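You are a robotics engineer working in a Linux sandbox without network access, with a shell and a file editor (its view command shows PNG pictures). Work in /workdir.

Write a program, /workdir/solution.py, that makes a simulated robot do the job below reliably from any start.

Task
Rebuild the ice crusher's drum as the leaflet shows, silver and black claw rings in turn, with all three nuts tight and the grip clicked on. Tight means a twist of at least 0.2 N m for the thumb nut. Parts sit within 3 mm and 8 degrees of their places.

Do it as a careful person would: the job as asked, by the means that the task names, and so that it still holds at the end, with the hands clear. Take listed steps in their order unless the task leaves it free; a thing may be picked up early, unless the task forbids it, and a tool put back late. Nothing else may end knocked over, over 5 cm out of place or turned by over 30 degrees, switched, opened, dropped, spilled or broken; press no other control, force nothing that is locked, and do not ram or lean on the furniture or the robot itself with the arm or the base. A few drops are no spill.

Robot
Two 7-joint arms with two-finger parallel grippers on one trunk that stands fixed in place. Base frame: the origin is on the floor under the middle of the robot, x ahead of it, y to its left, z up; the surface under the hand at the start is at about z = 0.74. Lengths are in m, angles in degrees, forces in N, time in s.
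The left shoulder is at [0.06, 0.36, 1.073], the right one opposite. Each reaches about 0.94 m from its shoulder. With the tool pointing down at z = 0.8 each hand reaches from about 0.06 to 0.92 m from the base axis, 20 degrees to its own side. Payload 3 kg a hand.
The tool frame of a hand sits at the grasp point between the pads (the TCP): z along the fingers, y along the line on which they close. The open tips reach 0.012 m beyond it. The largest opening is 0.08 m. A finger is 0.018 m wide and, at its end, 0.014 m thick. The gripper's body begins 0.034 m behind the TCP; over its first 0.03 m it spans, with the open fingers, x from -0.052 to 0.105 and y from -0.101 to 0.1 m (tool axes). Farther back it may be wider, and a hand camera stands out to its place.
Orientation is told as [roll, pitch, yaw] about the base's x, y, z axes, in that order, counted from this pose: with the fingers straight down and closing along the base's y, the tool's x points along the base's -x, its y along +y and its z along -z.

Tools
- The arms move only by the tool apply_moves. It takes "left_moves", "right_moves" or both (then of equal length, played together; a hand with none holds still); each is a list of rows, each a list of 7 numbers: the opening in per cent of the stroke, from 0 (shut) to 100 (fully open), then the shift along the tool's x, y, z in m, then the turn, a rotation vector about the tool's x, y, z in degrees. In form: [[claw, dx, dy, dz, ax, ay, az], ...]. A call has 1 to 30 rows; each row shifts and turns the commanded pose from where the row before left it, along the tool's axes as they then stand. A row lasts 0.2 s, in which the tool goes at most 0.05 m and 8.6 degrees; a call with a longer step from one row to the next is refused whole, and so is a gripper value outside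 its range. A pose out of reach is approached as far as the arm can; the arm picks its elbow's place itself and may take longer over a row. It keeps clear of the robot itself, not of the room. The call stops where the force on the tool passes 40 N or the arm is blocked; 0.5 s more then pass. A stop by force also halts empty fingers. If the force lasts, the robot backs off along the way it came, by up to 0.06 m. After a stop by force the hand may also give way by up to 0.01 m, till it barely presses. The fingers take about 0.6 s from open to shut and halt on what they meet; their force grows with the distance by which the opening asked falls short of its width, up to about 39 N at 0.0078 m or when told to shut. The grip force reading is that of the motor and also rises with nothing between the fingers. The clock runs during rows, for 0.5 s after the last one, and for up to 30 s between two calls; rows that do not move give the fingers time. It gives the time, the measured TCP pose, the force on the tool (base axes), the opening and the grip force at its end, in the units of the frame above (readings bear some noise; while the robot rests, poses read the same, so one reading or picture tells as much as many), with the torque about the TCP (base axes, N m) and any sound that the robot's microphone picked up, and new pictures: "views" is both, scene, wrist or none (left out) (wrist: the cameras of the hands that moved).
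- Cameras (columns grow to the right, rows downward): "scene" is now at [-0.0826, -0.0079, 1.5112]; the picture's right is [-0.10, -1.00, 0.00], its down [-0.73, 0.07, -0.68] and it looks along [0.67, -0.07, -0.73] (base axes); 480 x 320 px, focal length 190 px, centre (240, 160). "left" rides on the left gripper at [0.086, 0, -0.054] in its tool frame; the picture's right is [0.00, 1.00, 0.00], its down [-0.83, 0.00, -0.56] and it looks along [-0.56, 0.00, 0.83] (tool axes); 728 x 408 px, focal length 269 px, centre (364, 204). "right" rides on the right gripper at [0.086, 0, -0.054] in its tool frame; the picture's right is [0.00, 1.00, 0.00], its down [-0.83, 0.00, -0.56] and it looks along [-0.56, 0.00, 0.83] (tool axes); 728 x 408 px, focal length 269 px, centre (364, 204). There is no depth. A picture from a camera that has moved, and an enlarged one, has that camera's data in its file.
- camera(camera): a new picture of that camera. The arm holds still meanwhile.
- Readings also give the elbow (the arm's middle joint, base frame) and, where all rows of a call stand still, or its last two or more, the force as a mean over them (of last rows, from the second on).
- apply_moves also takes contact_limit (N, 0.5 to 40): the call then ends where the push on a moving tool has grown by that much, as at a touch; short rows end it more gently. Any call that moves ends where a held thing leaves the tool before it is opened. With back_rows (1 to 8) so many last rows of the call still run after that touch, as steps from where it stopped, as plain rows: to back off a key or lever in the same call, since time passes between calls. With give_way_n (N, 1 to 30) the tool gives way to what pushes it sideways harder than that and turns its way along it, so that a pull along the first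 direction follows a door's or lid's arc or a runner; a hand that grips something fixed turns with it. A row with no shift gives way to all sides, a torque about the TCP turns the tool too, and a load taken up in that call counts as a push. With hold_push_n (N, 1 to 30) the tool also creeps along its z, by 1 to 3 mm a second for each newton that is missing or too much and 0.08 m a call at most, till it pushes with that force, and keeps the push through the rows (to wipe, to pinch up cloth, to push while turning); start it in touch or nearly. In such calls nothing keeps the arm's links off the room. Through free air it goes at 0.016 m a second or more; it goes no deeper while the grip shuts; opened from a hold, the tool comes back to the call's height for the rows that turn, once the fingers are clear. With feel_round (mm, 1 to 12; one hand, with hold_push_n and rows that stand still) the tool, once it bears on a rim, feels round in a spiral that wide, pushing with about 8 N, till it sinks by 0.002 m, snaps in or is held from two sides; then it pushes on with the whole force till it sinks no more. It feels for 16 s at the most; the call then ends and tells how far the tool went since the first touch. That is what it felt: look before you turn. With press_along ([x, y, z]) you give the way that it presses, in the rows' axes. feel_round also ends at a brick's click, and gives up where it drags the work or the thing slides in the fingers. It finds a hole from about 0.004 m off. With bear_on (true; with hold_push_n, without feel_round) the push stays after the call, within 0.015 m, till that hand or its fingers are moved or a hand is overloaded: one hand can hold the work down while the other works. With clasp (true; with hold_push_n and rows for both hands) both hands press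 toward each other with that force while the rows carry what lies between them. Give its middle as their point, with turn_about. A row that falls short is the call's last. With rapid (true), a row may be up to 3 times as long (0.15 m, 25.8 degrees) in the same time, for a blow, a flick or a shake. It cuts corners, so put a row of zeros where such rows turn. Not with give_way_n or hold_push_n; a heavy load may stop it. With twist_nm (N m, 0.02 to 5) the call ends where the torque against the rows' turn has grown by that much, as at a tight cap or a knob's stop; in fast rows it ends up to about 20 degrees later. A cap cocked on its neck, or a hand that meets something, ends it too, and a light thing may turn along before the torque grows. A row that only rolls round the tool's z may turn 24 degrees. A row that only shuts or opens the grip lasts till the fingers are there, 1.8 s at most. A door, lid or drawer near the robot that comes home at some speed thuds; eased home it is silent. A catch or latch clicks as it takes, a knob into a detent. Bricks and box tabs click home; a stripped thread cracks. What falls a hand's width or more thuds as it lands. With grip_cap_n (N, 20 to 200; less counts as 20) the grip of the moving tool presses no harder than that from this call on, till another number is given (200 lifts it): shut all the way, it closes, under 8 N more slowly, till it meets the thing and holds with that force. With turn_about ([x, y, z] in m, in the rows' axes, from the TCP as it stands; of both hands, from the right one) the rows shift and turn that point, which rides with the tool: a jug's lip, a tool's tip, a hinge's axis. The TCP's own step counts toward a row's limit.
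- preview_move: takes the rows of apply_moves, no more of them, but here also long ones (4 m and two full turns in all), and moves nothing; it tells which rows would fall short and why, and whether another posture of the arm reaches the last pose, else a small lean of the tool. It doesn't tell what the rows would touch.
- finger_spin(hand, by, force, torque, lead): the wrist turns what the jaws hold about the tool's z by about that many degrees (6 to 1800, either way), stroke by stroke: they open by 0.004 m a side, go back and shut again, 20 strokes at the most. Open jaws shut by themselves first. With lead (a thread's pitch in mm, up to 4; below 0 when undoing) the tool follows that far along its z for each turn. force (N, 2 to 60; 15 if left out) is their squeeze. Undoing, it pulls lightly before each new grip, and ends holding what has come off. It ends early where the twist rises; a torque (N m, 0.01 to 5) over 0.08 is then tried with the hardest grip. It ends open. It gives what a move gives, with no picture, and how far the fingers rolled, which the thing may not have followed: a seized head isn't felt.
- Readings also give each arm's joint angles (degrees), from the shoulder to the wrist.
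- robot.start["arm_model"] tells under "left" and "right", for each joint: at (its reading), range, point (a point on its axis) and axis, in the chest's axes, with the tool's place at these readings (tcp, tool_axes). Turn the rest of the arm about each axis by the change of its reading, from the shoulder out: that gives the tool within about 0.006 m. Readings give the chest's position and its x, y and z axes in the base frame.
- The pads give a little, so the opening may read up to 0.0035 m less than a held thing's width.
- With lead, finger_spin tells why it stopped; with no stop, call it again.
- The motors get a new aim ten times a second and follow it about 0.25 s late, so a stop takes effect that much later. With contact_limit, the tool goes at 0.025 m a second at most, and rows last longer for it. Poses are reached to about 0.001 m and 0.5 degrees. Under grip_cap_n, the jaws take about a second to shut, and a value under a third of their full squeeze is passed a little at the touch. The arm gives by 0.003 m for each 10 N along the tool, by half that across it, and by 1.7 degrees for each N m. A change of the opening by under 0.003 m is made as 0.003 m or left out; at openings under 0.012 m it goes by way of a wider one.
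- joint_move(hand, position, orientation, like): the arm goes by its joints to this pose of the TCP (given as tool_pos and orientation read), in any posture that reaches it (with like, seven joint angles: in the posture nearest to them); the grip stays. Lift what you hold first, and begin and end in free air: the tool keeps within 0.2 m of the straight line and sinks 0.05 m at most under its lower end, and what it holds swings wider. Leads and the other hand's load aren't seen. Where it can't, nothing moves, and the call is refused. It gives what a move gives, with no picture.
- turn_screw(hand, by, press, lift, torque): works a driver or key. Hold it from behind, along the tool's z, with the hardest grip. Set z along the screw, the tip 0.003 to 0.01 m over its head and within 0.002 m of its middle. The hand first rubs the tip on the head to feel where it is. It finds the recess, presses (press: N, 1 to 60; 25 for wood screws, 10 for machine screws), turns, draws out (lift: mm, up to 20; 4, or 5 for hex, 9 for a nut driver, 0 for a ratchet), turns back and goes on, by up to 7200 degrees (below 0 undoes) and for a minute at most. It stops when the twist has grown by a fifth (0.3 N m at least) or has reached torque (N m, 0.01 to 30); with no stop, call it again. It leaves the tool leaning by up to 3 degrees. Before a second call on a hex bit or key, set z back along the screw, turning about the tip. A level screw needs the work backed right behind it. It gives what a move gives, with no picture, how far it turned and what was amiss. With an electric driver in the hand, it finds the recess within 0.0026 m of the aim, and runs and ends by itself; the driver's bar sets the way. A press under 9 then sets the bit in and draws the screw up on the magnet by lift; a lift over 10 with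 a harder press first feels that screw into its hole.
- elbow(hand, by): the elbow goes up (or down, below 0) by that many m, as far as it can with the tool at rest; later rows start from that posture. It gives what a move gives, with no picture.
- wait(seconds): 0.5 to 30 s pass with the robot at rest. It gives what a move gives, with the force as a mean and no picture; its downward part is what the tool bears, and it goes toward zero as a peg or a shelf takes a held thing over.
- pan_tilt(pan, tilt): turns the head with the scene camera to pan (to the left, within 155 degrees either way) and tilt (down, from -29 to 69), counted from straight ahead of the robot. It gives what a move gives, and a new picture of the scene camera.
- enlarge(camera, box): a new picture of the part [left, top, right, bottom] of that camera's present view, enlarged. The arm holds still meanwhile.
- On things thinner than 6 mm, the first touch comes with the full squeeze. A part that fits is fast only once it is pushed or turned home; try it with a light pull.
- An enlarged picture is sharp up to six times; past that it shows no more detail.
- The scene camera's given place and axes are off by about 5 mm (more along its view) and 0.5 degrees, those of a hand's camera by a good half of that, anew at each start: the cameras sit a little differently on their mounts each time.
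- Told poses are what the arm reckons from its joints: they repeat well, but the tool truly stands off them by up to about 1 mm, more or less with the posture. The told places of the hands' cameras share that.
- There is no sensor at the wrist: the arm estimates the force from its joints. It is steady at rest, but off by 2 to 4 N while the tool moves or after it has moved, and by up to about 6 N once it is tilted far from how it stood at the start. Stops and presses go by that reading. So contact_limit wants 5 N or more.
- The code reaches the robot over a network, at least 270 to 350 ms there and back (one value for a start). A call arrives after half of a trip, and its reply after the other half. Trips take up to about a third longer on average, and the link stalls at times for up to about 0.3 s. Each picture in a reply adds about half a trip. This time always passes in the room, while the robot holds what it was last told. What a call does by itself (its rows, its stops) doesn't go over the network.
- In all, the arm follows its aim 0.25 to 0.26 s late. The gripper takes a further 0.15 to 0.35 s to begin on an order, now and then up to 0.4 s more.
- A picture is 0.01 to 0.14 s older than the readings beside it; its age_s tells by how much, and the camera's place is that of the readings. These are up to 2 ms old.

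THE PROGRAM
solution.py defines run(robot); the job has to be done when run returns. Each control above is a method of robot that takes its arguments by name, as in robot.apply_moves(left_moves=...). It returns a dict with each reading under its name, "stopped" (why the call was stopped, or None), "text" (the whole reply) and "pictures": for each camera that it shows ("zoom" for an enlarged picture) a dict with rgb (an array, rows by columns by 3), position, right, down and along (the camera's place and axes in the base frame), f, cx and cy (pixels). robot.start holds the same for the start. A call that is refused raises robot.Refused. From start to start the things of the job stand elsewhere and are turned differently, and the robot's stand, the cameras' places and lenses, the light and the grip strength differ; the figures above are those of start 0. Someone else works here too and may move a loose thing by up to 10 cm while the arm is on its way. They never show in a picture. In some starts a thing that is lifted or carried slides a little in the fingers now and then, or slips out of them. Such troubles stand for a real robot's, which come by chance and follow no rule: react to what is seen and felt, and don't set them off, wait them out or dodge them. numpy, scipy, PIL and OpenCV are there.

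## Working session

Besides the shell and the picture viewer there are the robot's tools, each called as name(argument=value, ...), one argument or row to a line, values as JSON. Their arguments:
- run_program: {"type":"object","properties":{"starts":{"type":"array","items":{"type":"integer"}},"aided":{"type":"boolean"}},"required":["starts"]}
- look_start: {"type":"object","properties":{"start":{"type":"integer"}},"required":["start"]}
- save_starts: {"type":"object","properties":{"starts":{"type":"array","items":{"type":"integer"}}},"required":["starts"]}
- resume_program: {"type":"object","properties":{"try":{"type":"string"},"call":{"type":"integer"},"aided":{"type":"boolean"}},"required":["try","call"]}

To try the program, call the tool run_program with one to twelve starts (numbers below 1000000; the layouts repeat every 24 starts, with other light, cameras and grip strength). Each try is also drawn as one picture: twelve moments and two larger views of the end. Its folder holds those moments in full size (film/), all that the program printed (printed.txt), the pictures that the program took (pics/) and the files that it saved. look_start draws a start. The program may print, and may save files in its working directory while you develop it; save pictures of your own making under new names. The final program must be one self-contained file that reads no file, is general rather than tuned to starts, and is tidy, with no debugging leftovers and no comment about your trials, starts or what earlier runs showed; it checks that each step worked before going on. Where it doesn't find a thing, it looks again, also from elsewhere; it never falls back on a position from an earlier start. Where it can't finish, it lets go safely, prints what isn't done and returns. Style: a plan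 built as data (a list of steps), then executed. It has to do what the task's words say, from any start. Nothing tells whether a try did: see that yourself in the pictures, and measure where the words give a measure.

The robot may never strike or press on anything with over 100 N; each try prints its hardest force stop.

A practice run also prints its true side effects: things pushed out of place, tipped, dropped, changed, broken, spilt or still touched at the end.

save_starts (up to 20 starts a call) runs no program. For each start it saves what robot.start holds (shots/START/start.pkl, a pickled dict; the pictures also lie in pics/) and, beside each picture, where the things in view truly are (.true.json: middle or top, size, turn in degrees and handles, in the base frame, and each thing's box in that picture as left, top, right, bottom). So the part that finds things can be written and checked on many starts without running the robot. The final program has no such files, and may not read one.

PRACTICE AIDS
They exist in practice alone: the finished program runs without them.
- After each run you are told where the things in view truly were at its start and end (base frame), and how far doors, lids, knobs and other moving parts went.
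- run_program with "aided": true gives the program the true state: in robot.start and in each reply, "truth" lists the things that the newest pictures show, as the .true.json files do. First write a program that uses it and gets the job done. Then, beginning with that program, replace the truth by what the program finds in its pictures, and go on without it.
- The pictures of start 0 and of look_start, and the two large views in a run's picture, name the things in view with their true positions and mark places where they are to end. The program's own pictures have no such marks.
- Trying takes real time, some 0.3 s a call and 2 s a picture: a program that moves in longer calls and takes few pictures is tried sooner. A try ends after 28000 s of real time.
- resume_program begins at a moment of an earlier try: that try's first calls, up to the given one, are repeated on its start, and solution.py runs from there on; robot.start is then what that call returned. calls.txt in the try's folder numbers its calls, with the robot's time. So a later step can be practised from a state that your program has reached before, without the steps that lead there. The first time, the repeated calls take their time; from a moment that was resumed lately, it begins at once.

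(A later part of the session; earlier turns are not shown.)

```bash
cd /workdir && wc -l src/*.py && cat src/a_geom.py src/b_vision.py src/c_parts.py
```

```text
  205 src/a_geom.py
  170 src/b_vision.py
   69 src/c_parts.py
   51 src/c_parts_dev.py
  176 src/d_hand.py
  281 src/e_find.py
   49 src/f_grasp.py
  285 src/g_job.py
 1286 total
import heapq
from functools import cached_property
from typing import NamedTuple

import cv2
import numpy as np
from scipy.spatial import cKDTree
from scipy.spatial.transform import Rotation

MM = 0.001
SHARP = np.cos(np.radians(22))
UP = np.array([0.0, 0.0, 1.0])


# ---------------------------------------------------------------- poses

def unit(v):
    v = np.asarray(v, float)
    return v / np.maximum(np.linalg.norm(v, axis=-1, keepdims=True), 1e-12)


def pose(rot=None, at=(0, 0, 0)):
    T = np.eye(4)
    if rot is not None:
        T[:3, :3] = rot
    T[:3, 3] = at
    return T


def shift(x=0.0, y=0.0, z=0.0):
    return pose(at=(x, y, z))


def turn(axis, degrees):
    return pose(Rotation.from_euler(axis, degrees, degrees=True).as_matrix())


def inv(T):
    return pose(T[:3, :3].T, -T[:3, :3].T @ T[:3, 3])


def put(T, points):
    return np.asarray(points, float) @ T[:3, :3].T + T[:3, 3]


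def rotvec(R):
    return Rotation.from_matrix(R[:3, :3]).as_rotvec()


def nudged(T, step):
    """T shifted by step[:3] and turned by step[3:] about its own origin, in the outer axes."""
    return pose(Rotation.from_rotvec(step[3:6]).as_matrix() @ T[:3, :3], T[:3, 3] + step[:3])


def gap(T, S):
    """The step that takes S to T."""
    return np.r_[T[:3, 3] - S[:3, 3], rotvec(T[:3, :3] @ S[:3, :3].T)]


def apart(T, S):
    """Distance in m and angle in degrees between two poses."""
    step = gap(T, S)
    return np.linalg.norm(step[:3]), np.degrees(np.linalg.norm(step[3:]))


def angle(a, b):
    return np.degrees(np.arccos(np.clip(unit(a) @ unit(b), -1, 1)))


def heading(v):
    return np.degrees(np.arctan2(v[1], v[0]))


def wrap(degrees, period=360.0):
    return (degrees + period / 2) % period - period / 2


def scattered(points, count):
    """Indices of so many points, spread as far apart as can be."""
    chosen, distance = [], np.linalg.norm(points - points.mean(0), axis=1)
    for _ in range(count):
        chosen.append(distance.argmax())
        distance = np.minimum(distance, np.linalg.norm(points - points[chosen[-1]], axis=1))
    return np.array(chosen)


def spread(shift_mm, tilt, spin=None, rise_mm=None):
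    """Standard deviations of a pose, from mm and degrees."""
    rise_mm = shift_mm if rise_mm is None else rise_mm
    spin = tilt if spin is None else spin
    return np.r_[np.array([shift_mm, shift_mm, rise_mm]) * MM, np.radians([tilt, tilt, spin])]


# ---------------------------------------------------------------- shapes (drawn in mm)

def ngon(radius, sides=40, phase=0.0, at=(0, 0)):
    a = np.radians(phase + np.arange(sides) * 360.0 / sides)
    return np.c_[np.cos(a), np.sin(a)] * radius + at


def rounded(corners):
    """Outline through corners (x, y, radius), counter-clockwise."""
    corners, points = np.array(corners, float), []
    for before, here, after in zip(np.roll(corners, 1, 0), corners, np.roll(corners, -1, 0)):
        a, b, radius = unit(before[:2] - here[:2]), unit(after[:2] - here[:2]), here[2]
        if radius == 0:
            points.append(here[:2])
            continue
        half = np.arccos(a @ b) / 2
        centre = here[:2] + unit(a + b) * radius / np.sin(half)
        first, last = (heading(here[:2] + d * radius / np.tan(half) - centre) for d in (a, b))
        arc = np.radians(first + np.linspace(0, 1, 8) * wrap(last - first))
        points += list(centre + radius * np.c_[np.cos(arc), np.sin(arc)])
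    return np.array(points)


def box(x0, x1, y0, y1, radius=0):
    return rounded([(x1, y0, radius), (x1, y1, radius), (x0, y1, radius), (x0, y0, radius)])


def prism(outline, z0, z1):
    return [(z0, np.array(outline, float)), (z1, np.array(outline, float))]


def lathe(profile, sides=40, phase=0.0, at=(0, 0)):
    return [(z, ngon(radius, sides, phase, at)) for z, radius in profile]


class Shape:
    """A rigid part: lofted solids less lofted holes. It knows its edges and what it fills."""

    def __init__(self, solids, holes=(), cell=0.4, spacing=0.8, blank=()):
        self.cell = cell * MM
        corners = np.vstack([np.c_[o, np.full(len(o), z)] for s in [*solids, *blank] for z, o in s]) * MM
        self.low, self.high = corners.min(0), corners.max(0)
        self.middle = (self.low + self.high) / 2
        self.radius = np.linalg.norm(corners - self.middle, axis=1).max()
        self.origin = self.low - 2 * self.cell
        self.grid = np.zeros(np.ceil((self.high - self.origin) / self.cell).astype(int)[::-1] + 3, np.uint8)
        for lofts, value in ((solids, 1), (blank, 1), (holes, 0)):
            for loft in lofts:
                self._paint(loft, value)
        rows = np.vstack([self._edges(s, 1, spacing) for s in solids] + [self._edges(h, -1, spacing) for h in holes])
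        points, normals = rows[:, :3] * MM, rows[:, 6:12].reshape(-1, 2, 3)
        outside = ~self.fills(points + unit(normals.sum(1)) * 1.8 * self.cell)
        rows = rows[outside]
        self.points, self.tangents = rows[:, :3] * MM, rows[:, 3:6]
        self.sides = rows[:, 6:12].reshape(-1, 2, 3)
        self.sharp = (self.sides[:, 0] * self.sides[:, 1]).sum(1) < SHARP
        self.core = self.grid
        for axis in range(3):
            self.core = self.core & np.roll(self.core, 1, axis) & np.roll(self.core, -1, axis)
        stride = max(1, round(2.0 / cell))
        self.bulk = np.argwhere(self.core[::stride, ::stride, ::stride])[:, ::-1] * stride * self.cell + self.origin

    def _paint(self, loft, value):
        for k in range(len(self.grid)):
            z = (self.origin[2] + k * self.cell) / MM
            for (z0, a), (z1, b) in zip(loft, loft[1:]):
                if z0 <= z <= z1 and z1 > z0:
                    outline = ((a + (b - a) * (z - z0) / (z1 - z0)) * MM - self.origin[:2]) / self.cell
                    cv2.fillPoly(self.grid[k], [np.round(outline * 16).astype(np.int32)], value, shift=4)

    @staticmethod
    def _edges(loft, sign, spacing):
        """Rows of point, tangent and the normals of the two faces that meet there."""
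        levels = np.array([np.c_[o, np.full(len(o), z)] for z, o in loft])
        ahead = np.roll(levels, -1, 1)
        faces = sign * unit(np.cross(ahead[:-1] - levels[:-1], levels[1:] - levels[:-1]))
        cap = np.broadcast_to(UP, levels[:1].shape)
        bands = np.concatenate([-cap, faces, cap])
        starts, ends, left, right = (np.vstack([a.reshape(-1, 3), b.reshape(-1, 3)]) for a, b in (
            (levels, levels[:-1]), (ahead, levels[1:]), (bands[:-1], faces), (bands[1:], np.roll(faces, 1, 1))))
        counts = np.maximum(1, np.round(np.linalg.norm(ends - starts, axis=1) / spacing)).astype(int)
        edge = np.repeat(np.arange(len(counts)), counts)
        along = np.concatenate([(np.arange(n) + 0.5) / n for n in counts])[:, None]
        run = (ends - starts)[edge]
        rows = np.c_[starts[edge] + along * run, unit(run), left[edge], right[edge]]
        return rows if sign > 0 else rows[(left * right).sum(1)[edge] < SHARP]

    def fills(self, points, grid=None):
        grid = self.grid if grid is None else grid
        index = np.rint((points - self.origin) / self.cell).astype(np.int32)
        index = np.clip(index, 0, np.array(grid.shape[::-1]) - 1)
        return grid[index[..., 2], index[..., 1], index[..., 0]] > 0

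    def hides(self, points, eye):
        """Which of the points this shape hides from the eye; all in its own frame."""
        rays = unit(eye - points)
        safe = np.where(np.abs(rays) < 1e-9, 1e-9, rays)
        a, b = (self.low - points) / safe, (self.high - points) / safe
        near, far = np.maximum(np.minimum(a, b).max(1), self.cell), np.maximum(a, b).min(1)
        hidden, hit = np.zeros(len(points), bool), far > near
        if hit.any():
            steps = int(min(110, (far - near)[hit].max() / self.cell / 1.5 + 2))
            depth = near[hit, None] + (far - near)[hit, None] * np.linspace(0, 1, steps)
            hidden[hit] = self.fills(points[hit, None] + rays[hit, None] * depth[..., None], self.core).any(1)
        return hidden

    def outline(self, eye):
        """Indices of the edge points that show from the eye."""
        facing = (self.sides * unit(eye - self.points)[:, None]).sum(2)
        front = facing > 0
        shown = np.flatnonzero((front[:, 0] != front[:, 1]) | (self.sharp & front.all(1)))
        return shown[~self.hides(self.points[shown] + unit(self.sides[shown].sum(1)) * self.cell / 2, eye)]


# ---------------------------------------------------------------- pictures and edge fitting

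def sample(image, pixels):
    flat = pixels.reshape(len(pixels), -1, 2).astype(np.float32)
    values = cv2.remap(image, flat, None, cv2.INTER_LINEAR, borderMode=cv2.BORDER_REPLICATE)
    return values.reshape(*pixels.shape[:-1], -1)


def edge_field(image, blur):
    """Cosine and sine of twice the edges' normal direction, of length 1 on a clear edge and 0 on none."""
    dx, dy = (cv2.Sobel(image, cv2.CV_32F, *order, scale=1 / 8) for order in ((1, 0), (0, 1)))
    power = cv2.GaussianBlur((dx * dx + dy * dy).sum(2), (0, 0), 1.0)
    field = np.dstack([(dx * dx - dy * dy).sum(2), 2 * (dx * dy).sum(2)]) / (power + 12)[..., None]
    return cv2.GaussianBlur(field, (0, 0), blur)


class View:
    """A picture with its camera's pose, and the known things (shape, pose) that may block it."""

    def __init__(self, picture, mount=np.eye(4), blocks=()):
        axes = np.stack([picture["right"], picture["down"], picture["along"]], 1)
        self.told = pose(Rotation.from_matrix(axes).as_matrix(), picture["position"])
        self.camera = self.told @ mount
        self.f, self.centre = picture["f"], np.array([picture["cx"], picture["cy"]]) - 0.5
        self.rgb = np.ascontiguousarray(picture["rgb"])
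        self.size = np.array(self.rgb.shape[1::-1])
        self.blocks = list(blocks)
        self.tones = np.sqrt(self.rgb.astype(np.float32) + 8) * 16
        self.blurred, self.grains = {}, {}

    @property
    def eye(self):
        return self.camera[:3, 3]

    @cached_property
    def colours(self):
        """log2 of red to green, blue to green, and green, counted from the colour of the blue mat."""
        rgb = self.rgb.astype(np.float32) + 2
        red, green, blue = rgb.transpose(2, 0, 1)
        bluish = rgb[(blue > 1.15 * red) & (blue > green) & (green > 1.05 * red) & (green > 50)]
        tones = np.log2(rgb / np.median(bluish if len(bluish) > 2000 else rgb.reshape(-1, 3), axis=0))
        return (tones[..., [0, 2, 1]] - tones[..., 1:2] * [1, 1, 0]).astype(np.float32)

    def project(self, points):
        local = put(inv(self.camera), points)
        return local[..., :2] / np.maximum(local[..., 2:], 1e-3) * self.f + self.centre

    def within(self, pixels, margin=3):
        return ((pixels >= margin) & (pixels < self.size - margin)).all(-1)

    def blocked(self, points, blocks=()):
        hidden = np.zeros(len(points), bool)
        for shape, T in [*self.blocks, *blocks]:
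            back = inv(T)
            hidden |= shape.hides(put(back, points), put(back, self.eye))
        return hidden

    def smooth(self, blur):
        if blur not in self.blurred:
            self.blurred[blur] = cv2.GaussianBlur(self.tones, (0, 0), blur)
        return self.blurred[blur]

    def grain(self, blur):
        if blur not in self.grains:
            self.grains[blur] = edge_field(self.smooth(0.7), blur)
        return self.grains[blur]


class Edges:
    """The edge points of a posed shape in one view, each with the picture's edges found across it."""

    def __init__(self, shape, T, view, reach, blocks=(), most=500):
        index = shape.outline(put(inv(T), view.eye))
        self.whole = max(len(index), 1)
        index = index[view.within(view.project(put(T, shape.points[index])))]
        stride = max(1.0, len(index) / most)
        index = index[np.arange(0, len(index) - 0.5, stride).astype(int)]
        index = index[~view.blocked(put(T, shape.points[index]), blocks)]
        points, tangents = put(T, shape.points[index]), shape.tangents[index] @ T[:3, :3].T
        pixels = view.project(points)
        run = (view.project(points + tangents * 0.1 * MM) - pixels) / (0.1 * MM)
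        self.scale = view.f / np.linalg.norm(put(T, shape.middle) - view.eye)
        keep = np.linalg.norm(run, axis=1) > 0.25 * self.scale
        self.view, self.index, self.points = view, index[keep], shape.points[index[keep]]
        self.seen = len(self.index) * stride / self.whole
        self.pixels, along = pixels[keep], unit(run[keep])
        self.normals = along[:, ::-1] * [1, -1]
        self.found = self._search(along, max(reach * self.scale, 2.0)) if keep.any() else np.zeros((0, 1))

    def _search(self, along, reach):
        step = max(0.5, reach / 20)
        across = np.arange(-np.ceil(reach / step) - 3, np.ceil(reach / step) + 3.5) * step
        lengthwise = np.array([-1.0, -0.5, 0.0, 0.5, 1.0]) * np.clip(0.5 * MM * self.scale, 1.0, 4.0)
        spots = (self.pixels[:, None, None] + self.normals[:, None, None] * across[None, :, None, None]
                 + along[:, None, None] * lengthwise[None, None, :, None])
        strips = sample(self.view.smooth(0.7 if step < 0.9 else 1.3), spots)
        lines = strips.mean(2)
        slope = np.linalg.norm(lines[:, 2:] - lines[:, :-2], axis=2) / (2 * step)
        askew = np.linalg.norm(strips[:, 1:-1, 3:].mean(2) - strips[:, 1:-1, :2].mean(2), axis=2) / (1.5 * lengthwise[-1])
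        a, b, c = slope[:, :-2], slope[:, 1:-1], slope[:, 2:]
        width = 2 * int(3 / step) + 1
        nearby = cv2.dilate(b, np.ones((1, width), np.uint8))
        peak = (b >= a) & (b > c) & (b > 1.6) & (b > 0.5 * nearby) & (b > 1.5 * askew[:, 1:-1])
        where = across[2:-2] + step * 0.5 * (a - c) / np.minimum(a - 2 * b + c, -1e-6)
        order = np.argsort(-np.where(peak, b, 0), axis=1)[:, :4]
        take = lambda values: np.take_along_axis(values, order, 1)
        self.strength = take(b)
        return np.where(take(peak), take(where), 1e4)

    def misses(self, T):
        """Distance (px) to the nearest edge found, its weight, and its derivative by the pose."""
        view, points = self.view, put(T, self.points)
        local = put(inv(view.camera), points)
        depth = np.maximum(local[:, 2:], 1e-3)
        moved = ((local[:, :2] / depth * view.f + view.centre - self.pixels) * self.normals).sum(1)
        misses = self.found - moved[:, None]
        rows, best = np.arange(len(points)), np.abs(misses).argmin(1)
        slope = np.c_[self.normals, -(self.normals * local[:, :2] / depth).sum(1)] * view.f / depth
        slope = slope @ view.camera[:3, :3].T
        weight = np.clip(self.strength[rows, best] / 6.0, 0.2, 1.0) if len(rows) else np.zeros(0)
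        return misses[rows, best], weight, np.c_[slope, np.cross(points - T[:3, 3], slope)]


def aligned(shape, T, views, ranges, blocks=(), step=1.0):
    """T shifted, by up to the ranges (mm) along the outer axes, to where the views show its edges best."""
    axes = [np.linspace(-r, r, 2 * int(np.ceil(r / step)) + 1) for r in ranges]
    shifts = np.stack(np.meshgrid(*axes), -1).reshape(-1, 3) * MM
    merit = -0.02 * ((shifts / (np.array(ranges) * MM + 1e-9)) ** 2).sum(1)
    for view in views:
        edges = Edges(shape, T, view, 0, blocks, 90)
        if len(edges.pixels):
            middle = put(T, shape.middle)
            moves = view.project(middle + shifts) - view.project(middle)
            field = sample(view.grain(max(0.5, round(step * MM * edges.scale) / 2)), edges.pixels[:, None] + moves)
            nx, ny = edges.normals.T[..., None]
            merit += (field[..., 0] * (nx * nx - ny * ny) + field[..., 1] * 2 * nx * ny).mean(0) / len(views)
    return shift(*shifts[merit.argmax()]) @ T


class Fit:
    """A shape's pose fitted to views.

    score is the share of its shown edges that the pictures bear out, with the weakest direction counting half.
    """

    def __init__(self, shape, start, views, doubt, reaches=(3.0, 1.5, 0.7, 0.4), blocks=(), prior=None, most=500):
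        self.shape, self.pose, self.views = shape, start.copy(), views
        prior = start if prior is None else prior
        pull = np.diag(1 / np.asarray(doubt) ** 2) if np.ndim(doubt) == 1 else np.linalg.inv(doubt)
        self.information = pull
        for reach in reaches:
            self.edges = [Edges(shape, self.pose, view, reach * MM, blocks, most) for view in views]
            for shrink in (1.0, 0.8, 0.6, 0.5, 0.4):
                matrix, push = pull.copy(), pull @ gap(prior, self.pose)
                for edges in self.edges:
                    miss, weight, slope = edges.misses(self.pose)
                    band = max(reach * MM * edges.scale * shrink, 1.2)
                    weight = weight * np.clip(1 - (miss / band) ** 2, 0, 1) ** 2 / (band * 0.6) ** 2
                    weight *= min(1.0, 150 / max(len(miss), 1))
                    matrix += slope.T @ (slope * weight[:, None])
                    push += slope.T @ (weight * miss)
                self.pose = nudged(self.pose, np.linalg.solve(matrix, push))
                self.information = matrix
        hits = np.concatenate([np.abs(e.misses(self.pose)[0]) < max(1.0, 0.22 * MM * e.scale) for e in self.edges])
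        across = (np.vstack([e.normals for e in self.edges]) @ ngon(1, 16)[:8].T) ** 4
        shares = across[hits].sum(0) / np.maximum(across.sum(0), 6)
        self.score = (shares.mean() + shares.min()) / 2
        self.seen = max(e.seen for e in self.edges)


# ---------------------------------------------------------------- the parts

def ring_shape(phase):
    claw = np.array([(6.25, 11.45), (7.95, 19.6), (3.1, 29.0), (-8.25, 33.2), (-5.2, 24.6), (-5.85, 10.8)])
    star = np.vstack([claw @ turn("z", phase + a)[:2, :2].T for a in range(0, 360, 60)])
    return Shape([prism(star, 0, 5), lathe([(5, 13.05), (13.4, 13.05), (14, 12.45)])],
                 [lathe([(0, 9.4), (0.8, 8.5), (14, 8.5)], 6, 30)])


def rod_holes(x, top):
    return [lathe([(0, 5.4), (0.8, 4.6), (top, 4.6)], at=(x, y)) for y in (-30, 30)]


def comb_shape():
    tooth = rounded([(-8, 15.8, 0), (-30.7, 4, 1), (-30.7, -3.9, 1), (-8, -9.7, 0)])
    return Shape([prism(box(-8, 8, -38, 38, 6.1), 0, 14), prism(tooth, 6.9, 11.6)], rod_holes(0, 14))


def plate_shape():
    half = [(56, 39, 6.2), (38, 39, 4.2), (38, 20, 4.2), (-20, 20, 10)]
    outline = rounded(half + [(x, -y, r) for x, y, r in half[::-1]])
    return Shape([prism(outline, 0, 10)], rod_holes(47, 10) + [lathe([(0, 10.3), (10, 10.3)])])


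def bush_shape():
    return Shape([lathe([(-9, 9), (-8, 10), (0, 10)]), lathe([(0, 14), (13, 14)])],
                 [lathe([(-9, 7.3), (-8.1, 6.4), (13, 6.4)])])


def nut_shape():
    return Shape([lathe([(0, 12.5), (0.9, 13.35), (11.1, 13.35), (12, 12.5)])], [lathe([(0, 4.3), (12, 4.3)])])


def crank_shape():
    arm = rounded([(-9, 7.2, 0), (-89.6, 8.9, 8.1), (-89.6, -8.9, 8.1), (-9, -7.2, 0)])
    return Shape([prism(arm, 0, 9), lathe([(0, 12), (18, 12)]), lathe([(9, 4), (27.3, 4), (29.7, 2.5)], at=(-80, 0))],
                 [lathe([(0, 6.37), (18, 6.37)], 4, 45)])


def grip_shape():
    return Shape([lathe([(0, 9), (4, 11), (34, 11), (40, 8)])], [lathe([(0, 5.3), (1, 4.3), (22, 4.3)])])


def base_shape():
    rods = [lathe([(0, 4), (103.8, 4), (105.5, 3)], at=(47, y)) for y in (-30, 30)]
    shaft = [lathe([(0, 8.1), (82, 8.1), (84, 6.65)], 6, 30), lathe([(84, 6), (106.8, 6), (107.8, 5)]),
             lathe([(107.8, 5.87), (125.4, 5.87)], 4, 45), lathe([(125.4, 4), (135.8, 4), (137.5, 3)])]
    return Shape([prism(box(-54.8, 69.7, -49.6, 49.6, 1.5), -14, 0), *rods, *shaft], cell=0.6)


def pads_shape(opening):
    """Both finger ends, drawn with z along the closing line."""
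    side = rounded([(8.8, -12, 4.6), (8.8, 5.45, 0), (-8.8, 5.45, 0), (-8.8, -12, 4.6)])
    slab = lambda outline, a, b: [prism(outline, *np.sort(sign * (opening / MM / 2 + np.array([a, b])))) for sign in (1, -1)]
    return Shape(slab(side, 0, 9.5) + slab(side, 9.5, 14.3), blank=slab(box(-10, 10, 5.2, 8), 8.5, 16))


def finger_shape(pad):
    """The finger on the tool's +y side, from its pad's face; with pad False, only what lies behind the pad."""
    stem = [(-36, box(-11, 11, 14, 26.5)), (-21, box(-11, 11, 14, 26.5)), (-5, box(-9.5, 9.5, 7.5, 15))]
    end = [(-6, box(-9.4, 9.4, -0.5, 15)), (9, box(-9.4, 9.4, -0.5, 15)), (12.6, box(-7, 7, -0.5, 15))]
    return Shape([stem, end] if pad else [stem], cell=0.5, spacing=50)


FINGER, FINGER_STEM = finger_shape(True), finger_shape(False)
PADS_IN_TOOL = pose([[1, 0, 0], [0, 0, 1], [0, -1, 0]])
BASE = base_shape()
```

```bash
cd /workdir && cat src/d_hand.py src/f_grasp.py
```

```text
# ---------------------------------------------------------------- a hand

DOWN = pose(np.diag([-1.0, 1.0, -1.0]))
CAMERA_IN_TOOL = pose(Rotation.from_matrix([[0, -0.8268, -0.5625], [1, 0, 0], [0, -0.5625, 0.8268]]).as_matrix(),
                      (0.086, 0, -0.054))
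STROKE = 0.08


class Trouble(Exception):
    """A step did not go as it should."""


def upright(at, spin=0.0, lean=(0, 0, 0)):
    """A tool pose: pointing down, spun about the vertical, then leaned by a rotation vector (degrees)."""
    return pose(Rotation.from_rotvec(lean, degrees=True).as_matrix(), at) @ turn("z", spin) @ DOWN


def spin_and_lean(T):
    axis = np.cross(-UP, T[:3, 2])
    lean = unit(axis) * angle(-UP, T[:3, 2])
    level = Rotation.from_rotvec(-lean, degrees=True).as_matrix() @ T[:3, :3]
    return heading(-level[:, 0]), lean


BODY = np.array([(-22, 22, -101, 101, -64, -34), (-32, 32, -104, 104, -130, -64), (-53, -22, -16, 16, -90, -44),
                 (22, 69, -22, 22, -110, -50), (69, 105, -22, 22, -110, -36), (-50, 50, -50, 50, -230, -110)]) * MM
FINGER_BOXES = np.array([(-9, 9, 0, 14.5, -6, 9), (-6, 6, 0, 14.5, 9, 12), (-10, 10, 7, 21, -14, -5),
                         (-11, 11, 10, 27, -36, -14)]) * MM


def hand_boxes(opening):
    """The hand as boxes in its tool frame, each a lower and an upper corner."""
    finger = FINGER_BOXES + np.array([0, 0, 1, 1, 0, 0]) * opening / 2
    boxes = np.vstack([BODY, finger, finger[:, [0, 1, 3, 2, 4, 5]] * (1, 1, -1, -1, 1, 1)])
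    return boxes[:, ::2], boxes[:, 1::2]


def clearance(tool, opening, points, sweep=0.0):
    """How far the points keep from a hand that has come so far along its axis; below 0 inside it."""
    low, high = hand_boxes(opening)
    low = low - (0, 0, sweep)
    local = put(inv(tool), points)
    local = local[(np.abs(local - (0.026, 0, -0.1)) < (0.11, 0.135, 0.14 + sweep)).all(1)]
    if not len(local):
        return 0.03
    beyond = np.maximum(low - local[:, None], local[:, None] - high)
    return min(0.03, (np.linalg.norm(np.maximum(beyond, 0), axis=2) + np.minimum(beyond.max(2), 0)).min())


def hand_points(opening, spacing=5 * MM):
    """Points that fill the hand, in its tool frame."""
    grids = [np.meshgrid(*[np.linspace(a, b, int((b - a) / spacing) + 2) for a, b in zip(*corners)])
             for corners in zip(*hand_boxes(opening))]
    return np.vstack([np.stack(grid, -1).reshape(-1, 3) for grid in grids])


class Hand:
    """One arm with its gripper and camera."""

    def __init__(self, robot, side):
        self.robot, self.side = robot, side
        self.sign = 1 if side == "left" else -1
        self.shoulder = np.array(robot.start["chest position"]) + robot.start["arm_model"][side]["point"][0]
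        self.mount = np.eye(4)
        self.read(robot.start)
        self.aim, self.opening = self.pose.copy(), STROKE
        picture = robot.start["pictures"][side]
        self.lens = {name: picture[name] for name in ("f", "cx", "cy")}
        self.frame = np.array(picture["rgb"].shape[1::-1])

    def read(self, reply):
        value = lambda name: reply[f"{self.side}_{name}"]
        self.reply = reply
        self.pose = pose(Rotation.from_euler("xyz", value("orientation"), degrees=True).as_matrix(),
                         value("tool_pos")) @ DOWN
        self.width, self.force = value("grip_width"), np.array(value("ft_force"))
        self.joints = np.array(value("joint angles"))
        return reply

    def unwound(self, T):
        """T's spin, counted so that the wrist reaches it without passing its stop."""
        middle = heading(T[:3, 3] - self.shoulder) - 45 * self.sign
        return middle + wrap(spin_and_lean(T)[0] - middle)

    def path(self, first, last, step, turn_step):
        """Poses from the first to the last, with lean and spin changing evenly."""
        spins, leans = (self.unwound(first), self.unwound(last)), (spin_and_lean(first)[1], spin_and_lean(last)[1])
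        distance, degrees = apart(first, last)
        if degrees < 30:
            spins = spins[0], spins[0] + wrap(spins[1] - spins[0])
        swing = np.hypot(spins[1] - spins[0], np.linalg.norm(leans[1] - leans[0]))
        count = int(np.ceil(max(distance / step, swing / turn_step) - 1e-6))
        mix = lambda ends, t: (1 - t) * ends[0] + t * ends[1]
        return [upright(mix((first[:3, 3], last[:3, 3]), t), mix(spins, t), mix(leans, t))
                for t in np.linspace(0, 1, count + 1)[1:]]

    def rows(self, goals, step, turn_step):
        poses = [self.aim]
        for goal in goals:
            poses += self.path(poses[-1], goal, step, turn_step)
        changes = [inv(a) @ b for a, b in zip(poses, poses[1:])] or [np.eye(4)]
        return np.array([[100 * self.opening / STROKE, *T[:3, 3], *np.degrees(rotvec(T))] for T in changes]).tolist()

    def strain(self, T):
        """How near the wrist's stop this pose is: 0 in mid range, 1 at the stop."""
        return abs(self.unwound(T) - heading(T[:3, 3] - self.shoulder) + 45 * self.sign) / 164

    def reaches(self, *goals):
        """Whether the arm can follow this path from where it stands."""
        rows = self.rows(goals, 0.3, 45)
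        return "every row is in reach" in self.robot.preview_move(**{self.side + "_moves": rows[:30]})["text"]

    def send(self, rows, **options):
        for first in range(0, len(rows), 30):
            reply = self.read(self.robot.apply_moves(**{self.side + "_moves": rows[first:first + 30]}, **options))
            if reply["stopped"]:
                break
        return reply["stopped"]

    def move(self, *goals, opening=None, step=0.04, settle=0, **options):
        """Go through the goals; returns why the move was stopped, or None."""
        if opening is not None:
            self.opening = float(np.clip(opening, 0, STROKE))
        rows = self.rows(goals, step, 7.0)
        stopped = self.send(rows + [rows[-1][:1] + [0.0] * 6] * settle, **options)
        distance, degrees = apart(self.pose, goals[-1])
        if stopped or distance > 3 * MM or degrees > 2:
            self.aim = self.pose.copy()
            return stopped or "fell short"
        self.aim = nudged(goals[-1], 0.25 * gap(self.pose, goals[-1]))
        return None

    def jaws(self, opening, **options):
        self.opening = float(np.clip(opening, 0, STROKE))
        self.send([[100 * self.opening / STROKE] + [0.0] * 6], **options)
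        return self.width

    def fingers(self, finger=FINGER, tool=None):
        tool = self.pose if tool is None else tool
        return [(finger, tool @ turn("z", a) @ shift(y=self.width / 2)) for a in (0, 180)]

    def look(self, points=None, blocks=(), zoom=6.0):
        """A picture from the hand's camera, enlarged as far as it still holds the points."""
        if points is None:
            picture = self.robot.camera(camera=self.side)["pictures"][self.side]
        else:
            local = put(inv(self.pose @ CAMERA_IN_TOOL @ self.mount), points)
            pixels = local[:, :2] / np.maximum(local[:, 2:], 0.02) * self.lens["f"] + (self.lens["cx"], self.lens["cy"])
            low, high = np.clip(pixels.min(0), 0, self.frame), np.clip(pixels.max(0), 0, self.frame)
            half = self.frame / 2 * np.clip(((high - low) / self.frame).max(), 1 / zoom, 1)
            centre = np.clip((low + high) / 2, half, self.frame - half)
            corners = [int(round(v)) for v in (*(centre - half), *(centre + half))]
            picture = self.robot.enlarge(camera=self.side, box=corners)["pictures"]["zoom"]
        view = View(picture, self.mount)
        view.tool = view.told @ inv(CAMERA_IN_TOOL)
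        view.blocks = [*blocks, *self.fingers(tool=view.tool)]
        return view

    def look_at(self, shape, T, margin=6 * MM, blocks=()):
        corners = np.stack(np.meshgrid(*zip(shape.low - margin, shape.high + margin)), -1).reshape(-1, 3)
        return self.look(put(T, corners), blocks)

    def calibrate(self):
        """Find how the camera truly sits on the hand from a picture of the finger ends; tells whether that worked."""
        pads = pads_shape(self.jaws(0.036))
        self.mount = np.eye(4)
        view = self.look_at(pads, self.pose @ PADS_IN_TOOL, 10 * MM)
        view.camera, view.blocks = CAMERA_IN_TOOL, self.fingers(FINGER_STEM, np.eye(4))
        starts = [aligned(pads, shift(*CAMERA_IN_TOOL[:3, 2] * depth) @ PADS_IN_TOOL, [view], (12, 10, 0), step=0.5)
                  for depth in np.arange(-15, 16, 2.5) * MM]
        fit = max((Fit(pads, start, [view], spread(4, 0.3), (1.5, 0.7, 0.4), prior=PADS_IN_TOOL, most=300)
                   for start in starts), key=lambda f: f.score)
        self.mount = inv(CAMERA_IN_TOOL) @ PADS_IN_TOOL @ inv(fit.pose) @ CAMERA_IN_TOOL
        return fit.score > 0.55


# ---------------------------------------------------------------- grasps

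class Grasp(NamedTuple):
    tool: np.ndarray    # in the part's frame
    width: float
    lean: float         # between the tool's axis and the part's
    cost: float


def pinches(centre, width, spins, cost=0.0, backs=(3, 5, 7, 8, 9.5)):
    """Grasps on two opposite faces: spun about the part's axis, leaned about the closing line, and drawn back (mm)."""
    return [Grasp(upright(np.array(centre) * MM, spin) @ turn("y", lean) @ shift(z=-back * MM), width * MM, abs(lean),
                  cost + 0.03 * back)
            for spin in spins for lean in range(-165, 181, 15) for back in backs]


ALL_ROUND, ALONG_X, ALONG_Y = range(0, 360, 15), (90, 270), (0, 180)
GRASPS = {
    RING: pinches((0, 0, 11.5), 26, range(30, 360, 60), 0, (7, 8)) + pinches((0, 0, 11.5), 26, range(0, 360, 60), 0.6, (7, 8)),
    COMB: (pinches((0, -22, 7), 16, ALONG_X) + pinches((0, 27, 7), 16, ALONG_X, 0.3)
           + pinches((0, -28, 7), 16, ALONG_X, 0.5) + pinches((0, 0, 7), 76, ALONG_Y, 2.0)),
    PLATE: (pinches((22, 0, 5), 40, ALONG_Y) + pinches((0, 0, 5), 40, ALONG_Y, 0.5)
            + pinches((47, 30, 5), 18, ALONG_X, 1.0) + pinches((47, -30, 5), 18, ALONG_X, 1.0)),
    BUSH: pinches((0, 0, 6.5), 28, ALL_ROUND, backs=(5, 7.5, 9.5)),
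    NUT: pinches((0, 0, 6), 26.7, ALL_ROUND, backs=(5, 8, 9.5)),
    CRANK: (pinches((-30, 0, 4.5), 15.4, ALONG_Y) + pinches((-50, 0, 4.5), 16.2, ALONG_Y, 0.4)
            + pinches((0, 0, 9), 24, ALL_ROUND, 0.6, (5, 8))),
    GRIP: (pinches((0, 0, 13), 22, ALL_ROUND, backs=(3.3, 5)) + pinches((0, 0, 20), 22, ALL_ROUND, 0.3, (3.3, 5))
           + pinches((0, 0, 29), 22, ALL_ROUND, 0.1, (3.3, 5))),
}


def crowding(tool, opening, hazards):
    """The cost of bringing the open hand to this pose. A hazard is points, a margin and a cost per mm inside it."""
    return sum(weight * max(0.0, margin - clearance(tool, opening, points, 0.06)) / MM for points, margin, weight in hazards)


def cheapest(options, surcharge):
    """Options (cost, ...) in the order of their cost plus a surcharge, which is worked out only where needed."""
    heap = [(option[0], number, False) for number, option in enumerate(options)]
    heapq.heapify(heap)
    while heap:
        cost, number, whole = heapq.heappop(heap)
        if whole:
            yield cost, *options[number][1:]
        else:
            heapq.heappush(heap, (cost + surcharge(*options[number][1:]), number, True))
```

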